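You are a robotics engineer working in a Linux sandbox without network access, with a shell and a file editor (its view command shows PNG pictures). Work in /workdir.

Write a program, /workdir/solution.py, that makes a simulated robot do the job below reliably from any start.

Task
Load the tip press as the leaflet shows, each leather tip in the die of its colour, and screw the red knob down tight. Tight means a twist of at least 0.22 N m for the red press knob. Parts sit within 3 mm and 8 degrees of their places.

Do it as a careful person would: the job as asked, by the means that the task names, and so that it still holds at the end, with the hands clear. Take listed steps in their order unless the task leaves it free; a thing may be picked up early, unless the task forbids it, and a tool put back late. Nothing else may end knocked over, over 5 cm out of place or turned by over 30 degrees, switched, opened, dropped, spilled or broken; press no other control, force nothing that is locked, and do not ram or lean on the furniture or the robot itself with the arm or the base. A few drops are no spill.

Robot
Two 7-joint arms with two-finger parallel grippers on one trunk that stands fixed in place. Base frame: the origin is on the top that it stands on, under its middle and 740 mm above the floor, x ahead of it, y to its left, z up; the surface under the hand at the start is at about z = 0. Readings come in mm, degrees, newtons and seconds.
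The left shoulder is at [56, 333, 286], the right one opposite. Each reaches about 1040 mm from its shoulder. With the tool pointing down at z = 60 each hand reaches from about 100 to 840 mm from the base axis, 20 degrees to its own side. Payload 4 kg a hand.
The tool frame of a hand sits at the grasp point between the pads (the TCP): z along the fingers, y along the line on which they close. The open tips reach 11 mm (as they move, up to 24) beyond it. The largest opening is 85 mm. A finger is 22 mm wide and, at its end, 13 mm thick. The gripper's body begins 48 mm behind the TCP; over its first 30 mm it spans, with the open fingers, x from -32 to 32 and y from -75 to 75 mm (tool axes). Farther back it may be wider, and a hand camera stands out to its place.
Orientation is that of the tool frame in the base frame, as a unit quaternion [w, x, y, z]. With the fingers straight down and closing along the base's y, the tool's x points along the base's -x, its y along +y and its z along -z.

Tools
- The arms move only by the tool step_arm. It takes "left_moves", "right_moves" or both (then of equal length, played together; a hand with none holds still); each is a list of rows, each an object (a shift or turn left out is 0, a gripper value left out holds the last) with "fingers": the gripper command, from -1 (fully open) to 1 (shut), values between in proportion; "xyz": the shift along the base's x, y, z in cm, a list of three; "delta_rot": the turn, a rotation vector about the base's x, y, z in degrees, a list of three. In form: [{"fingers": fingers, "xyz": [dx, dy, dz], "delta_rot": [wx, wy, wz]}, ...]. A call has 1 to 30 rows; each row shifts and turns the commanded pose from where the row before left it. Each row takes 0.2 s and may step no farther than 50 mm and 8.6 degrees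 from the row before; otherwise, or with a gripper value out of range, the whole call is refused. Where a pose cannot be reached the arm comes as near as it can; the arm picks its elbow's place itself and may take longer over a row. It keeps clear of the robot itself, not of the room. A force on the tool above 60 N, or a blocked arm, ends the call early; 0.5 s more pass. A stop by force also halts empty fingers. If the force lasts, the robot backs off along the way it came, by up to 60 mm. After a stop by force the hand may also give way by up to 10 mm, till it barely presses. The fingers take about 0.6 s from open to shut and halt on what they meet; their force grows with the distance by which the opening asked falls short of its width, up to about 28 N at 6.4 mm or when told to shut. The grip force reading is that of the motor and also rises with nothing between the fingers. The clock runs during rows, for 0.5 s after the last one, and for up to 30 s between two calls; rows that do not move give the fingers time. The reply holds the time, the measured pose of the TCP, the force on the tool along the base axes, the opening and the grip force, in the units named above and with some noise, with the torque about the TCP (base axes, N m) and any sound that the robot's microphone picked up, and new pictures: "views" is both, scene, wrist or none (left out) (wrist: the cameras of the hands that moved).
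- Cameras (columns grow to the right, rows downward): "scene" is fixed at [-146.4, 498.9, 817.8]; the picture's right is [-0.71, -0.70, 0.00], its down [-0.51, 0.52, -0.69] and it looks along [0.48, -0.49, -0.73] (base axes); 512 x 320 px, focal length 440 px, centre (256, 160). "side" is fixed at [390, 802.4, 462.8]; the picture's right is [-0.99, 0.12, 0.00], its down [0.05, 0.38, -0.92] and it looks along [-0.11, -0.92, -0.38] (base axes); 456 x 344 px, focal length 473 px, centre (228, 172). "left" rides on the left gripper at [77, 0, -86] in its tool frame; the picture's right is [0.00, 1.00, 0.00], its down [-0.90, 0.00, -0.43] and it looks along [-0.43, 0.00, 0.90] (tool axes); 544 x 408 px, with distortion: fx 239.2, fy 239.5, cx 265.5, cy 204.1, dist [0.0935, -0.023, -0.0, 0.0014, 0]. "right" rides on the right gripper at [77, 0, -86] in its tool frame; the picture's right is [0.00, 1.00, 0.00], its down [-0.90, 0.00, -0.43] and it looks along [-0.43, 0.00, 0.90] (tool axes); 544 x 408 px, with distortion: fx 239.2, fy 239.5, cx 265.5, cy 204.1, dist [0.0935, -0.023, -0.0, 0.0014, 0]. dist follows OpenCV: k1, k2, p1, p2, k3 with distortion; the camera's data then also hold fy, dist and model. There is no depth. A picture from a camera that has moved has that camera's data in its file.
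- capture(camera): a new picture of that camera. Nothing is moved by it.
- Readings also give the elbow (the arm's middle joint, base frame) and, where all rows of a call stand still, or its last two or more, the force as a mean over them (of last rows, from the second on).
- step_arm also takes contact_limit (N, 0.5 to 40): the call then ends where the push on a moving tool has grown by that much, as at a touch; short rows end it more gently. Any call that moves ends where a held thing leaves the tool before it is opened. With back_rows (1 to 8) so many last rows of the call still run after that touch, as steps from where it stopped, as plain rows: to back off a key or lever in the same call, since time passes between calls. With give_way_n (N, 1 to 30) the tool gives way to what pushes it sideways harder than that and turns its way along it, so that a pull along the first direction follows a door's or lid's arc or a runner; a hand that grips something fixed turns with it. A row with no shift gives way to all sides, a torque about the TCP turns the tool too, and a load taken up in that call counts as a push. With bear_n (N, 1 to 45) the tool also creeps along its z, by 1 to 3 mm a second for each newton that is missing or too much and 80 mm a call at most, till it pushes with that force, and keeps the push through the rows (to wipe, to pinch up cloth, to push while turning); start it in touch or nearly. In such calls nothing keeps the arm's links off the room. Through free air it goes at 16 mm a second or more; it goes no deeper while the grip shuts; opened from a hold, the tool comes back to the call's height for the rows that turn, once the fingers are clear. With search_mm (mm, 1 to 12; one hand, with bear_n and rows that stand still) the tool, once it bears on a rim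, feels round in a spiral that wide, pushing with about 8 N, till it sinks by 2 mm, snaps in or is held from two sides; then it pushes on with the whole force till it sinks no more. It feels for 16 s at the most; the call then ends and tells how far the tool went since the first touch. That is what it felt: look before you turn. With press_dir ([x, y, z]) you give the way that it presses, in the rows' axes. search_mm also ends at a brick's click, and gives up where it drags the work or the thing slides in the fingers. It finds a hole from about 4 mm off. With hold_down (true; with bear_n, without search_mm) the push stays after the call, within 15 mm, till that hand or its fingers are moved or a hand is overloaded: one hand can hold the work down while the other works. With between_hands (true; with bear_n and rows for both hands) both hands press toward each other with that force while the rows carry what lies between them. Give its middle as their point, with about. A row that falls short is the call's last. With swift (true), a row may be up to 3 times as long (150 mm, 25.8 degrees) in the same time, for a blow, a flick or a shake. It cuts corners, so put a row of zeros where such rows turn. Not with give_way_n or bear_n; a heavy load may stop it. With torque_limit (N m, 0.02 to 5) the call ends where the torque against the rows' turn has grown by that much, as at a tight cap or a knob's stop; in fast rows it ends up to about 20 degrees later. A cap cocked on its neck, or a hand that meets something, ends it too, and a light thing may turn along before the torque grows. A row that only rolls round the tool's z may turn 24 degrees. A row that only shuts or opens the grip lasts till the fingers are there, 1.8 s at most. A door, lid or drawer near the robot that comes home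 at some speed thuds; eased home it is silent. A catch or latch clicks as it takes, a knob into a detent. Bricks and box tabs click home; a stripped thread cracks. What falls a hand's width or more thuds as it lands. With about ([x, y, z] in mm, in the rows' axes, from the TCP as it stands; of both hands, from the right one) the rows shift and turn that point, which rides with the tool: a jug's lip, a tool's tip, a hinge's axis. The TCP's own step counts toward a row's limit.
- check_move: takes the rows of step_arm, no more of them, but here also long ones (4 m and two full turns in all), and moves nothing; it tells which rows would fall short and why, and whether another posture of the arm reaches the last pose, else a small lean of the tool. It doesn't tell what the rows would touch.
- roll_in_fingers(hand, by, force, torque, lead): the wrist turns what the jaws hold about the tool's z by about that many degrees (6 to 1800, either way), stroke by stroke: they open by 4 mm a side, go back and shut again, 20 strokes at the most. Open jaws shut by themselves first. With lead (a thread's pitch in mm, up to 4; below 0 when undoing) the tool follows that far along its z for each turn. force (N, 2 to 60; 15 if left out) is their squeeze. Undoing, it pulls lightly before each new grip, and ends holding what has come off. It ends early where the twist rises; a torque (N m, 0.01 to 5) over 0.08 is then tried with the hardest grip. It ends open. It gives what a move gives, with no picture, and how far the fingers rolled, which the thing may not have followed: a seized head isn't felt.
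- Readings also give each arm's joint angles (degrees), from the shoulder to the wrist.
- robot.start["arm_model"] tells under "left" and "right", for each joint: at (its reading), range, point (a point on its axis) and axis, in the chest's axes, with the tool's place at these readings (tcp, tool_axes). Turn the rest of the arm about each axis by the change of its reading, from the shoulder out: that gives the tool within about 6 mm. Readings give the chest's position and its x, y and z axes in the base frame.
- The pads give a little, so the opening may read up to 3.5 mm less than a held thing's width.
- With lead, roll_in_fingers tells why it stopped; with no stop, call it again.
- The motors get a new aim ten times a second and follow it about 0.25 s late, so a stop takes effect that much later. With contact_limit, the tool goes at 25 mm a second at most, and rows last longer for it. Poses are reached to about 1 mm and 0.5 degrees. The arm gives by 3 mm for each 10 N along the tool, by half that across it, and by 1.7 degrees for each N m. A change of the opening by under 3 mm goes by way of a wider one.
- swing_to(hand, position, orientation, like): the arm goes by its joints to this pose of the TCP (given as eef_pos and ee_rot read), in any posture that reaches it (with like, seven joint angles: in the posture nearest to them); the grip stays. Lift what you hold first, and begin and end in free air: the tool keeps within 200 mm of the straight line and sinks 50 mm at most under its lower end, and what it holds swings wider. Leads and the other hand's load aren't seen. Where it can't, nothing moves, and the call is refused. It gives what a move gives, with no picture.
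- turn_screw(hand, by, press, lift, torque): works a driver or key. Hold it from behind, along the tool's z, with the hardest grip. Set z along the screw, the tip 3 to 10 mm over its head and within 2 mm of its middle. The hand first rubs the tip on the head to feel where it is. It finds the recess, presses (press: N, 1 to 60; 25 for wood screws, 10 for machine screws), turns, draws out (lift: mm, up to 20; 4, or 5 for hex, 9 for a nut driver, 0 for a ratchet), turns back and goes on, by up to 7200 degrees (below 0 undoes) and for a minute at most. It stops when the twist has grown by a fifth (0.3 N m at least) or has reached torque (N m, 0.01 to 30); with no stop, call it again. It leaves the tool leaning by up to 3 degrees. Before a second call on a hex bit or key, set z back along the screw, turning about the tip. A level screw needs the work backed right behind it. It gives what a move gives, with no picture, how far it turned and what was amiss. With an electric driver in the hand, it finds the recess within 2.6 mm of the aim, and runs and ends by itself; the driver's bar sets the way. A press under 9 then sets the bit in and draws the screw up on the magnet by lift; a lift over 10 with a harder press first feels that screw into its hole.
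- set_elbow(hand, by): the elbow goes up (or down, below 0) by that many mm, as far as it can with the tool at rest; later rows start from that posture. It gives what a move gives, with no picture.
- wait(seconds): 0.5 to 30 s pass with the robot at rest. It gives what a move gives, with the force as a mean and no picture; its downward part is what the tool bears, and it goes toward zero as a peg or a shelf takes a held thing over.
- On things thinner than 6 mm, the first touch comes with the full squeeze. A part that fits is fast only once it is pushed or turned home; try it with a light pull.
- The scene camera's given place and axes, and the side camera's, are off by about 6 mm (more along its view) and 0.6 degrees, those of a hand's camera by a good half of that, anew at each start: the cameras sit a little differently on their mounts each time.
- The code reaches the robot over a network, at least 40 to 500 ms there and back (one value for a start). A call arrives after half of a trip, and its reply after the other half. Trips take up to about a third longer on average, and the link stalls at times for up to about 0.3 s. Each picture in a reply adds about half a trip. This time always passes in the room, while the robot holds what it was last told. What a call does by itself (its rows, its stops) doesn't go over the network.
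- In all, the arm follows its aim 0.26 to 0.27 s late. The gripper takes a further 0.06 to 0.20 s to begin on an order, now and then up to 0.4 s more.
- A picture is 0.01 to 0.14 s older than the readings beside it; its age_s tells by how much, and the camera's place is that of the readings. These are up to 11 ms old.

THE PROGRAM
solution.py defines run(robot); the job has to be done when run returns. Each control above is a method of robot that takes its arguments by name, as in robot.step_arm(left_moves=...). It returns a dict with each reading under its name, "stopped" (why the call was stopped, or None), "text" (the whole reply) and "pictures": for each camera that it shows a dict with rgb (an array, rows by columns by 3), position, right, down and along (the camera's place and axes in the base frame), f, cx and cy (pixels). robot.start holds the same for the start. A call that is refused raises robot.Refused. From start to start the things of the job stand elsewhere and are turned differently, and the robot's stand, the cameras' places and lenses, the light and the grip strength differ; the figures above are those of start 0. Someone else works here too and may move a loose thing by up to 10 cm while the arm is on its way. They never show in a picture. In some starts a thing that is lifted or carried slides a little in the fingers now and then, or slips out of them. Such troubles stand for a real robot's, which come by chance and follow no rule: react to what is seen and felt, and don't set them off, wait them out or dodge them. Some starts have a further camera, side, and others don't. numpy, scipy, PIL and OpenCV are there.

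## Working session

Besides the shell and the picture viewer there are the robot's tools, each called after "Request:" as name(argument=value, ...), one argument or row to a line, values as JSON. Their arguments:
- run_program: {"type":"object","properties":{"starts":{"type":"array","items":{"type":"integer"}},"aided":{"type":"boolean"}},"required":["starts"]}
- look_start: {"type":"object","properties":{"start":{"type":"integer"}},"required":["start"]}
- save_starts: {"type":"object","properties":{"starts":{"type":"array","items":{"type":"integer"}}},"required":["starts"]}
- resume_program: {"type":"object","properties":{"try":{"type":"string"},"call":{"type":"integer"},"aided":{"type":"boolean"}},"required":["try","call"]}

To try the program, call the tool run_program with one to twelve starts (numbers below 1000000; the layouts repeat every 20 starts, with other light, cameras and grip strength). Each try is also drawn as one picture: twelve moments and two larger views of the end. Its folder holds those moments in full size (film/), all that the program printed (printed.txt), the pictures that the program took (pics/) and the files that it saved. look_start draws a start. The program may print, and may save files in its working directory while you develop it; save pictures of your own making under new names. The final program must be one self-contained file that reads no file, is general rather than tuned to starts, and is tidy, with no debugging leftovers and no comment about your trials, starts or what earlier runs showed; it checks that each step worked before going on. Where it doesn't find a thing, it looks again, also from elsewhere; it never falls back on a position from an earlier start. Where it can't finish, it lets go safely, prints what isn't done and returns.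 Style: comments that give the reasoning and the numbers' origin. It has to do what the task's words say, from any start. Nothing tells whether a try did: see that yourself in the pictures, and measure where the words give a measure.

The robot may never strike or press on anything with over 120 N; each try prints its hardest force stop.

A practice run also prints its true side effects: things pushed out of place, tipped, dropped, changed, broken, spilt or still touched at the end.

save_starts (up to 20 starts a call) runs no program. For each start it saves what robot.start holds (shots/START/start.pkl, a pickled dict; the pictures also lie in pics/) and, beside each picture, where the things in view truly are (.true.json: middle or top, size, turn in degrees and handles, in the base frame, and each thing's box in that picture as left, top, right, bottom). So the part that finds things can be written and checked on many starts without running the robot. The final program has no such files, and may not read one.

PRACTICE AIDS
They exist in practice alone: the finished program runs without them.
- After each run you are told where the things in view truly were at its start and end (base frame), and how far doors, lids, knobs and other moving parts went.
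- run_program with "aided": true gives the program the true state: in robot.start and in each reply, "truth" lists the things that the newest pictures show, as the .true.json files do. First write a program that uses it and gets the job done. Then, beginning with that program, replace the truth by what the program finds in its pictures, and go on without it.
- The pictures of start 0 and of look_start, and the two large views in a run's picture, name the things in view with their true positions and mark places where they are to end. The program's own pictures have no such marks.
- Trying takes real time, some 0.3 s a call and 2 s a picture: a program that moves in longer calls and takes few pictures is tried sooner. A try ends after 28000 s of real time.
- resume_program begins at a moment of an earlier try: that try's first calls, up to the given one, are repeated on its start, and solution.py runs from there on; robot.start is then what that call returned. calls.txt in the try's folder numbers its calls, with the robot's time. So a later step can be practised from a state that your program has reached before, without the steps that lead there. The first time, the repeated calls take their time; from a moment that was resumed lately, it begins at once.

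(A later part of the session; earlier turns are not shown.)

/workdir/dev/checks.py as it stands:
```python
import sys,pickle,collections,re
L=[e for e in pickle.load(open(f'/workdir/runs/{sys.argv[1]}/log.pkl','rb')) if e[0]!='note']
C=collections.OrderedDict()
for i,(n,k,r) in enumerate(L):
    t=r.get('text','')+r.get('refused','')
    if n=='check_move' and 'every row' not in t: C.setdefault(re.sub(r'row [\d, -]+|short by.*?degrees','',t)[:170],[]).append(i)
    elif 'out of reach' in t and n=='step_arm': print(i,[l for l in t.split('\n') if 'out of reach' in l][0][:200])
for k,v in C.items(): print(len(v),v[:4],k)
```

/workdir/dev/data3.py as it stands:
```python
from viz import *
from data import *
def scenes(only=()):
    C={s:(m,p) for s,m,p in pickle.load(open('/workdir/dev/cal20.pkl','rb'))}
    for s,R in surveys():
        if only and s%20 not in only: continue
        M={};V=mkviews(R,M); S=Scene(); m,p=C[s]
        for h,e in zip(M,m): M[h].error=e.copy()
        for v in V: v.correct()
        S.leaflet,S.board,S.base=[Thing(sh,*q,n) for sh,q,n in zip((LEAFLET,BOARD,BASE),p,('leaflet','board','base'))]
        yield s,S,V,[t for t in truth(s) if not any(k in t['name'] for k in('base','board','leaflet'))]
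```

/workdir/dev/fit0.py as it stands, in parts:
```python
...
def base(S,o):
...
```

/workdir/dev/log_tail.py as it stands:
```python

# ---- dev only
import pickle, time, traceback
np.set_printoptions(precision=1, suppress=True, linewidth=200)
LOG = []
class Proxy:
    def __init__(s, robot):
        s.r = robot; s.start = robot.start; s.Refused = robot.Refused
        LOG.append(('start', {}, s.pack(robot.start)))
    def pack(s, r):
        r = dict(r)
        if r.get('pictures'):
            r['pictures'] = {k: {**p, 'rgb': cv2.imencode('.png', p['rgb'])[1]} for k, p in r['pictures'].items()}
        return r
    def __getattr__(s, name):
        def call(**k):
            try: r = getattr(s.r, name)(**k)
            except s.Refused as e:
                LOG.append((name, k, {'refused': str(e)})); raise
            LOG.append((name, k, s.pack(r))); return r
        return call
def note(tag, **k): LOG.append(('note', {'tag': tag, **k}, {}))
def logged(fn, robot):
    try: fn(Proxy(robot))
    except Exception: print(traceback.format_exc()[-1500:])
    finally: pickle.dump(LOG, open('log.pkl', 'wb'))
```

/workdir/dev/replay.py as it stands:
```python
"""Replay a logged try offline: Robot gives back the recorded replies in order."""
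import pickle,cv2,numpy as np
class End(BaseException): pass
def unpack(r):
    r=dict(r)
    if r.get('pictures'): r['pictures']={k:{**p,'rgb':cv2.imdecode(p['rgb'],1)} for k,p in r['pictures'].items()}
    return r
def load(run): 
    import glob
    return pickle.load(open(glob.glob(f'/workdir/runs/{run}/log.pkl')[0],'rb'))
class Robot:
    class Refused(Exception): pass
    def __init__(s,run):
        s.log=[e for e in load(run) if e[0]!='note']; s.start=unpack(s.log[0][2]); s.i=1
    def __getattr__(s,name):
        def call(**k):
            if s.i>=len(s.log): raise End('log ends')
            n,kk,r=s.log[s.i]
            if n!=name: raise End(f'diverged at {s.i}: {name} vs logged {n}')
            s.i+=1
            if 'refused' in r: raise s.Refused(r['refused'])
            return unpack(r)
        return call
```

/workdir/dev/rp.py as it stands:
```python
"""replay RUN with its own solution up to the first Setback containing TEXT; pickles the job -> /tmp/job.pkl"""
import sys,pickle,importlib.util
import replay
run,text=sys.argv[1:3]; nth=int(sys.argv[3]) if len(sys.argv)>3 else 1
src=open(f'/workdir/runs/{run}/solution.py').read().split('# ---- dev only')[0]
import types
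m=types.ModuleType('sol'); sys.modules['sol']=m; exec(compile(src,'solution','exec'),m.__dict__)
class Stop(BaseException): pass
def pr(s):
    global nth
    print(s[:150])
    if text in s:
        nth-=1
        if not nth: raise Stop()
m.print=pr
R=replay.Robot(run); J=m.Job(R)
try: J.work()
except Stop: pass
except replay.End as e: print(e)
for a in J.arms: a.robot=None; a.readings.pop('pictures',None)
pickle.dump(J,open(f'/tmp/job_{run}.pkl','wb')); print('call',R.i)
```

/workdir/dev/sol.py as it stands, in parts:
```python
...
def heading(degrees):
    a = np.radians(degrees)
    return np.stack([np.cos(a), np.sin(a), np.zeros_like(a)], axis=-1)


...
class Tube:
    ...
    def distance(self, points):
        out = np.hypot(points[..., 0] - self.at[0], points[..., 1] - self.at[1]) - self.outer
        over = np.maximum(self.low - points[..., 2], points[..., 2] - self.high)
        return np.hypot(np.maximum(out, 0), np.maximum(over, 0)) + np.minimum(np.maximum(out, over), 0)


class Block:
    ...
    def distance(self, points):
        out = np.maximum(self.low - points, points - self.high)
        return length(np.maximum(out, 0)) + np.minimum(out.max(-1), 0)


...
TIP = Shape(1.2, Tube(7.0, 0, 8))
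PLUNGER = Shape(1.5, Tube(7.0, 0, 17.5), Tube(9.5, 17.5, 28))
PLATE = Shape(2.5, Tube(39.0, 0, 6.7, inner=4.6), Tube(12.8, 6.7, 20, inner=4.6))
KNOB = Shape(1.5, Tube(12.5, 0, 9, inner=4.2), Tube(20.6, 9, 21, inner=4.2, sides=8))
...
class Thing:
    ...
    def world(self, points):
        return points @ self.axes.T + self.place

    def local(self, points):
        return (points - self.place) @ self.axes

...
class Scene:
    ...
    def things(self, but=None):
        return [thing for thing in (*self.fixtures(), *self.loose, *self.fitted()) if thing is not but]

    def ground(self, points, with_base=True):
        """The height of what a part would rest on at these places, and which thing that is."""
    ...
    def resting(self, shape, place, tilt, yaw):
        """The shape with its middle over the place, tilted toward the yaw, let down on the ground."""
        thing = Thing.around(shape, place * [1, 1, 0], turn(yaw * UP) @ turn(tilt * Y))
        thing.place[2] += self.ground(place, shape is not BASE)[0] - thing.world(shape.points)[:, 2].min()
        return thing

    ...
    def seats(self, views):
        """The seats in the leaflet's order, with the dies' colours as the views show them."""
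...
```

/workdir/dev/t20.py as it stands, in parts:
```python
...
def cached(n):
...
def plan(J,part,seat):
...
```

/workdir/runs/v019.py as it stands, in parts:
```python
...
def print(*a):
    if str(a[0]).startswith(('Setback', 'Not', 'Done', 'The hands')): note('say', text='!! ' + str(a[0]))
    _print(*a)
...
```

```bash
cd /workdir/dev && export OMP_NUM_THREADS=1; (python3 t20.py 0 1 2 3 4 5 6 7 8 9 > /tmp/a.txt 2>&1 &  python3 t20.py 10 11 12 13 14 15 16 17 18 19 > /tmp/b.txt 2>&1; wait); cat /tmp/a.txt /tmp/b.txt | cut -c1-200 | tail -24
```

```text
0: r5 r3 l3 l2 r1 l1 r4 l2 3s
1: l3 r5 r3 l1 l1 r1 r2 l3 2s
2: r4 l5 r5 l1 l1 [r3 t82>0]r1 l4 r2 3s
3: l5 r5 l3 r1 l1 l1 r4 r2 3s
4: r4 r6 r3 r1 l1 l1 r2 l1 2s
5: [l4 t0>0]r4 r6 r4 l2 r2 r2 l6 r3 6s
6: [l8 t90>30]r4 r3 [r4 t0>0]r4 [r4 t82>0]r1 r3 r2 l4 r2 5s
7: r9 r4 l3 r2 l3 r2 r3 l2 3s
8: l6 l7 l3 r2 l1 l1 r4 l4 3s
9: l4 r3 l4 l1 r1 l1 r2 r3 2s
10: r3 r3 r5 l1 [r4 t82>15]l1 l1 r3 l5 3s
11: l4 r5 l4 r1 l1 [l9 t180>90][l3 t82>0]l1 r3 r2 4s
12: l4 l4 r5 l1 r1 l1 r2 l1 2s
13: r5 l4 r3 l1 l2 l1 l3 l2 2s
14: l4 r4 [r5 t0>0]r3 r2 r1 [r5 t82>15]r1 r2 l2 4s
15: l4 l4 l4 l1 l1 r1 l3 l3 2s
16: l5 l4 r4 r3 l1 r1 l3 r1 3s
17: r5 l4 l4 l2 r1 l1 r2 l3 2s
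18: r6 r5 r4 r4 r1 l1 r2 r1 3s
19: r4 [l5 t0>0]r5 l3 [r10 t82>90][r3 t82>0]r1 r1 none r2 l1 5s
```

```bash
cd /workdir/dev && cat > t29.py <<'EOF'
from t20 import *
import collections
rng=np.random.default_rng(int(sys.argv[1])); where=sys.argv[2]; N=int(sys.argv[3])
C=collections.Counter(); bad=[]
for it in range(N):
    n=int(rng.integers(20)); J=cached(n); S=J.scene; k=int(rng.integers(8)); seat=J.seats[k]
    for s in J.seats[:k+1]:
        c=[p for p in S.loose if p.name==s.name]
        if c: old=c[0]; S.loose.remove(c[0])
    S.filled=J.seats[:k]; sh=seat.shape
    tilt=rng.choice({TIP:[0,0,0,90],PLUNGER:[82,82,82,0,180],PLATE:[0],KNOB:[0,0,180]}[sh])
    for _ in range(300):
        p=S.base.world(np.array([rng.uniform(-66,66),rng.uniform(-48,48),16])) if where=='base' else old.middle+rng.uniform(20,130)*heading(rng.uniform(0,360))
        part=S.resting(sh,p,tilt,rng.uniform(0,360)); part.name=seat.name; P=part.world(sh.points)
        if min(t.distance(P).min() for t in S.things())>-0.8 and (where=='base' or S.ground(p)[1]<2): break
    else: continue
    S.loose.append(part)
    try: r=plan(J,part,seat)
    except Setback as e: r='NONE'+str(e)
    ok='NONE' not in r and 'LOOP' not in r; C[seat.name.split()[-1],int(tilt),ok]+=1
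    if not ok: bad.append((n,k,int(tilt),r[:40],S.base.local(part.middle)[:2],'base%.0f leaf%.0f stand%.0f loose%.0f'%tuple(min([t.distance(P).min() for t in ts] or [99]) for ts in([S.base],[S.leaflet],[S.stand],S.loose))))
print(sorted(C.items()))
for b in bad: print(*b)
EOF
export OMP_NUM_THREADS=1; nohup sh -c "python3 t29.py 0 base 150 > /tmp/mc_base.txt 2>&1; python3 t29.py 0 near 250 > /tmp/mc_near.txt 2>&1" >/dev/null 2>&1 &
```

```text
(no output)
```

Request:
run_program(
  starts=[7,0,4,8,16,18],
  aided=true,
)

```text
start 7: the program ran to its end; ended at 1203 s after 510 calls; force stops 0; side effects: none; picture: runs/024_start7/film.png
truly, at the start (base frame, mm): tip press base middle [184.0, 67.0, 52.0], turned -125.0 degrees; blue leather tip middle [294.0, 137.0, 13.0], turned -32.0 degrees; brass plunger middle [278.0, 330.0, 14.0], turned 26.0 degrees; brown leather tip middle [249.0, 370.0, 4.0], turned -16.0 degrees; brass plunger middle [7.0, 101.0, 14.0], turned -154.0 degrees; black leather tip middle [299.0, 66.0, 13.0], turned 118.0 degrees; brass plunger middle [156.0, 194.0, 23.0], turned 13.0 degrees; pressure plate middle [279.0, -101.0, 19.0], turned -43.0 degrees; red press knob middle [129.0, -130.0, 11.0], turned -42.0 degrees; tip press leaflet middle [487.0, 39.0, 133.0], turned -92.0 degrees; tip press board middle [218.0, 90.0, 5.0], turned -90.0 degrees
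truly, at the end (base frame, mm): tip press base middle [185.0, 67.0, 52.0], turned -125.0 degrees; brass plunger middle [208.0, 50.0, 47.0], turned -9.0 degrees; brass plunger middle [159.0, 55.0, 47.0], turned -53.0 degrees; black leather tip middle [160.0, 55.0, 29.0], turned 16.0 degrees; pressure plate middle [185.0, 67.0, 71.0], turned -6.0 degrees; red press knob middle [185.0, 67.0, 91.0], turned -106.0 degrees
Setback: the right hand did not get to [-12. 115. 124.]: no way there is free.
Setback: the left hand did not get to [ 94.  68. 163.]: no way there is free.
Setback: the left hand did not get to [ 29. 109. 128.]: no way there is free.
Done: the press is loaded and its knob is tight.

start 0: the program ran to its end; ended at 1173 s after 490 calls; force stops 0; side effects: none; picture: runs/024_start0/film.png
truly, at the start (base frame, mm): tip press base middle [308.0, -32.0, 52.0], turned -93.0 degrees; blue leather tip middle [385.0, -78.0, 13.0], turned 60.0 degrees; brass plunger middle [406.0, 209.0, 14.0], turned 76.0 degrees; brown leather tip middle [256.0, 237.0, 4.0], turned 10.0 degrees; brass plunger middle [313.0, 223.0, 14.0], turned 146.0 degrees; black leather tip middle [222.0, -3.0, 13.0], turned 27.0 degrees; brass plunger middle [149.0, 96.0, 14.0], turned 22.0 degrees; pressure plate middle [338.0, -271.0, 15.0], turned 108.0 degrees; red press knob middle [245.0, -203.0, 20.0], turned -36.0 degrees; tip press board middle [313.0, -33.0, 5.0], turned -93.0 degrees; tip press leaflet middle [582.0, 73.0, 133.0], turned -90.0 degrees
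truly, at the end (base frame, mm): tip press base middle [309.0, -32.0, 52.0], turned -93.0 degrees; blue leather tip middle [296.0, -7.0, 29.0], turned 34.0 degrees; brass plunger middle [336.0, -34.0, 47.0], turned 133.0 degrees; brown leather tip middle [337.0, -34.0, 29.0], turned 146.0 degrees; brass plunger middle [294.0, -56.0, 47.0], turned 84.0 degrees; black leather tip middle [294.0, -56.0, 29.0], turned 42.0 degrees; brass plunger middle [296.0, -7.0, 47.0], turned -55.0 degrees; pressure plate middle [309.0, -33.0, 71.0], turned -159.0 degrees; red press knob middle [309.0, -32.0, 91.0], turned -15.0 degrees
Done: the press is loaded and its knob is tight.

start 4: the program ran to its end; ended at 1401 s after 553 calls; force stops 0; side effects: none; picture: runs/024_start4/film.png
truly, at the start (base frame, mm): tip press base middle [297.0, -86.0, 52.0], turned 103.0 degrees; blue leather tip middle [255.0, 148.0, 4.0], turned -129.0 degrees; brass plunger middle [390.0, -37.0, 23.0], turned -12.0 degrees; brown leather tip middle [132.0, 35.0, 4.0], turned 89.0 degrees; brass plunger middle [188.0, 84.0, 14.0], turned 139.0 degrees; black leather tip middle [184.0, -21.0, 4.0], turned -169.0 degrees; brass plunger middle [433.0, 154.0, 14.0], turned -98.0 degrees; pressure plate middle [330.0, -232.0, 19.0], turned 71.0 degrees; red press knob middle [154.0, -108.0, 11.0], turned 140.0 degrees; tip press leaflet middle [587.0, -157.0, 133.0], turned -77.0 degrees; tip press board middle [318.0, -60.0, 5.0], turned -90.0 degrees
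truly, at the end (base frame, mm): tip press base middle [297.0, -86.0, 52.0], turned 103.0 degrees; brass plunger middle [316.0, -107.0, 47.0], turned 46.0 degrees; brown leather tip middle [270.0, -93.0, 29.0], turned 135.0 degrees; brass plunger middle [270.0, -92.0, 47.0], turned 62.0 degrees; black leather tip middle [305.0, -60.0, 29.0], turned 145.0 degrees; brass plunger middle [306.0, -60.0, 47.0], turned 68.0 degrees; pressure plate middle [297.0, -87.0, 71.0], turned 98.0 degrees; red press knob middle [297.0, -86.0, 91.0], turned 124.0 degrees; cue butt leaflet middle [598.0, 853.0, 513.0], turned -90.0 degrees
set aside blue tip [300.3  89.4  12.1] lean -15.0 tilt 0
Done: the press is loaded and its knob is tight.

start 8: the program ran to its end; ended at 1067 s after 504 calls; force stops 0; side effects: none; picture: runs/024_start8/film.png
truly, at the start (base frame, mm): tip press base middle [219.0, -39.0, 52.0], turned -43.0 degrees; blue leather tip middle [126.0, -239.0, 4.0], turned -31.0 degrees; brass plunger middle [395.0, 119.0, 14.0], turned 102.0 degrees; brown leather tip middle [79.0, -86.0, 4.0], turned -19.0 degrees; brass plunger middle [394.0, -7.0, 14.0], turned 72.0 degrees; black leather tip middle [259.0, 80.0, 13.0], turned 108.0 degrees; brass plunger middle [200.0, 180.0, 14.0], turned -126.0 degrees; pressure plate middle [318.0, -336.0, 10.0], turned 81.0 degrees; red press knob middle [183.0, -312.0, 11.0], turned 128.0 degrees; tip press leaflet middle [530.0, -88.0, 133.0], turned -88.0 degrees; tip press board middle [268.0, -60.0, 5.0], turned -90.0 degrees
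truly, at the end (base frame, mm): tip press base middle [219.0, -39.0, 52.0], turned -43.0 degrees; blue leather tip middle [192.0, -32.0, 29.0], turned 120.0 degrees; brass plunger middle [238.0, -18.0, 47.0], turned 179.0 degrees; brown leather tip middle [239.0, -19.0, 29.0], turned -51.0 degrees; brass plunger middle [227.0, -66.0, 47.0], turned 134.0 degrees; black leather tip middle [228.0, -66.0, 29.0], turned 126.0 degrees; brass plunger middle [192.0, -32.0, 47.0], turned 82.0 degrees; pressure plate middle [219.0, -39.0, 71.0], turned 100.0 degrees; red press knob middle [219.0, -39.0, 91.0], turned -178.0 degrees
Setback: the left hand did not get to [218. -39. 168.]: stopped in row 14 (left hand): the held thing left the tool; the commanded pose is now the measured one.
Done: the press is loaded and its knob is tight.

start 16: the program ran to its end; ended at 1244 s after 564 calls; force stops 0; side effects: none; picture: runs/024_start16/film.png
truly, at the start (base frame, mm): tip press base middle [199.0, 49.0, 48.0], turned 71.0 degrees; blue leather tip middle [229.0, -81.0, 13.0], turned 71.0 degrees; brass plunger middle [338.0, 40.0, 23.0], turned -97.0 degrees; brown leather tip middle [320.0, 363.0, 4.0], turned -48.0 degrees; brass plunger middle [215.0, 267.0, 14.0], turned 148.0 degrees; black leather tip middle [314.0, -37.0, 13.0], turned 26.0 degrees; brass plunger middle [369.0, 119.0, 23.0], turned 66.0 degrees; pressure plate middle [109.0, -119.0, 10.0], turned -127.0 degrees; red press knob middle [88.0, 98.0, 11.0], turned -126.0 degrees; tip press leaflet middle [590.0, 37.0, 133.0], turned -87.0 degrees; tip press board middle [321.0, 30.0, 5.0], turned -93.0 degrees
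truly, at the end (base frame, mm): tip press base middle [199.0, 50.0, 48.0], turned 71.0 degrees; blue leather tip middle [206.0, 23.0, 27.0], turned -99.0 degrees; brass plunger middle [172.0, 59.0, 40.0], turned -130.0 degrees; brass plunger middle [220.0, 68.0, 45.0], turned 113.0 degrees; black leather tip middle [221.0, 68.0, 27.0], turned 82.0 degrees; brass plunger middle [204.0, 23.0, 44.0], turned -177.0 degrees; pressure plate middle [196.0, 51.0, 67.0], turned -137.0 degrees; red press knob middle [195.0, 51.0, 87.0], turned -169.0 degrees
Setback: the fingers shut to 0.1 mm, not on a brown tip.
set aside brown tip [300.6 180.   13.2] lean -15.0 tilt 0
Setback: the left hand did not get to [198.  22. 109.]: stopped in row 2 (left hand): the held thing left the tool; the commanded pose is now the measured one.
Done: the press is loaded and its knob is tight.

start 18: the program ran to its end; ended at 1043 s after 479 calls; force stops 0; side effects: none; picture: runs/024_start18/film.png
truly, at the start (base frame, mm): tip press base middle [352.0, 36.0, 52.0], turned -42.0 degrees; blue leather tip middle [118.0, 52.0, 4.0], turned 133.0 degrees; brass plunger middle [118.0, 139.0, 14.0], turned 88.0 degrees; brown leather tip middle [257.0, 338.0, 4.0], turned 174.0 degrees; brass plunger middle [432.0, 193.0, 14.0], turned 95.0 degrees; black leather tip middle [197.0, 125.0, 4.0], turned 82.0 degrees; brass plunger middle [80.0, 229.0, 14.0], turned 98.0 degrees; pressure plate middle [384.0, -130.0, 16.0], turned -61.0 degrees; red press knob middle [171.0, 46.0, 11.0], turned 56.0 degrees; tip press leaflet middle [566.0, 65.0, 133.0], turned -87.0 degrees; tip press board middle [318.0, 90.0, 5.0], turned -90.0 degrees
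truly, at the end (base frame, mm): tip press base middle [352.0, 36.0, 52.0], turned -42.0 degrees; blue leather tip middle [325.0, 41.0, 29.0], turned 132.0 degrees; brass plunger middle [372.0, 56.0, 47.0], turned 121.0 degrees; brass plunger middle [361.0, 9.0, 47.0], turned 158.0 degrees; black leather tip middle [361.0, 9.0, 29.0], turned -152.0 degrees; brass plunger middle [325.0, 42.0, 47.0], turned 41.0 degrees; pressure plate middle [353.0, 35.0, 71.0], turned -20.0 degrees; red press knob middle [352.0, 36.0, 91.0], turned 10.0 degrees
Done: the press is loaded and its knob is tight.
```

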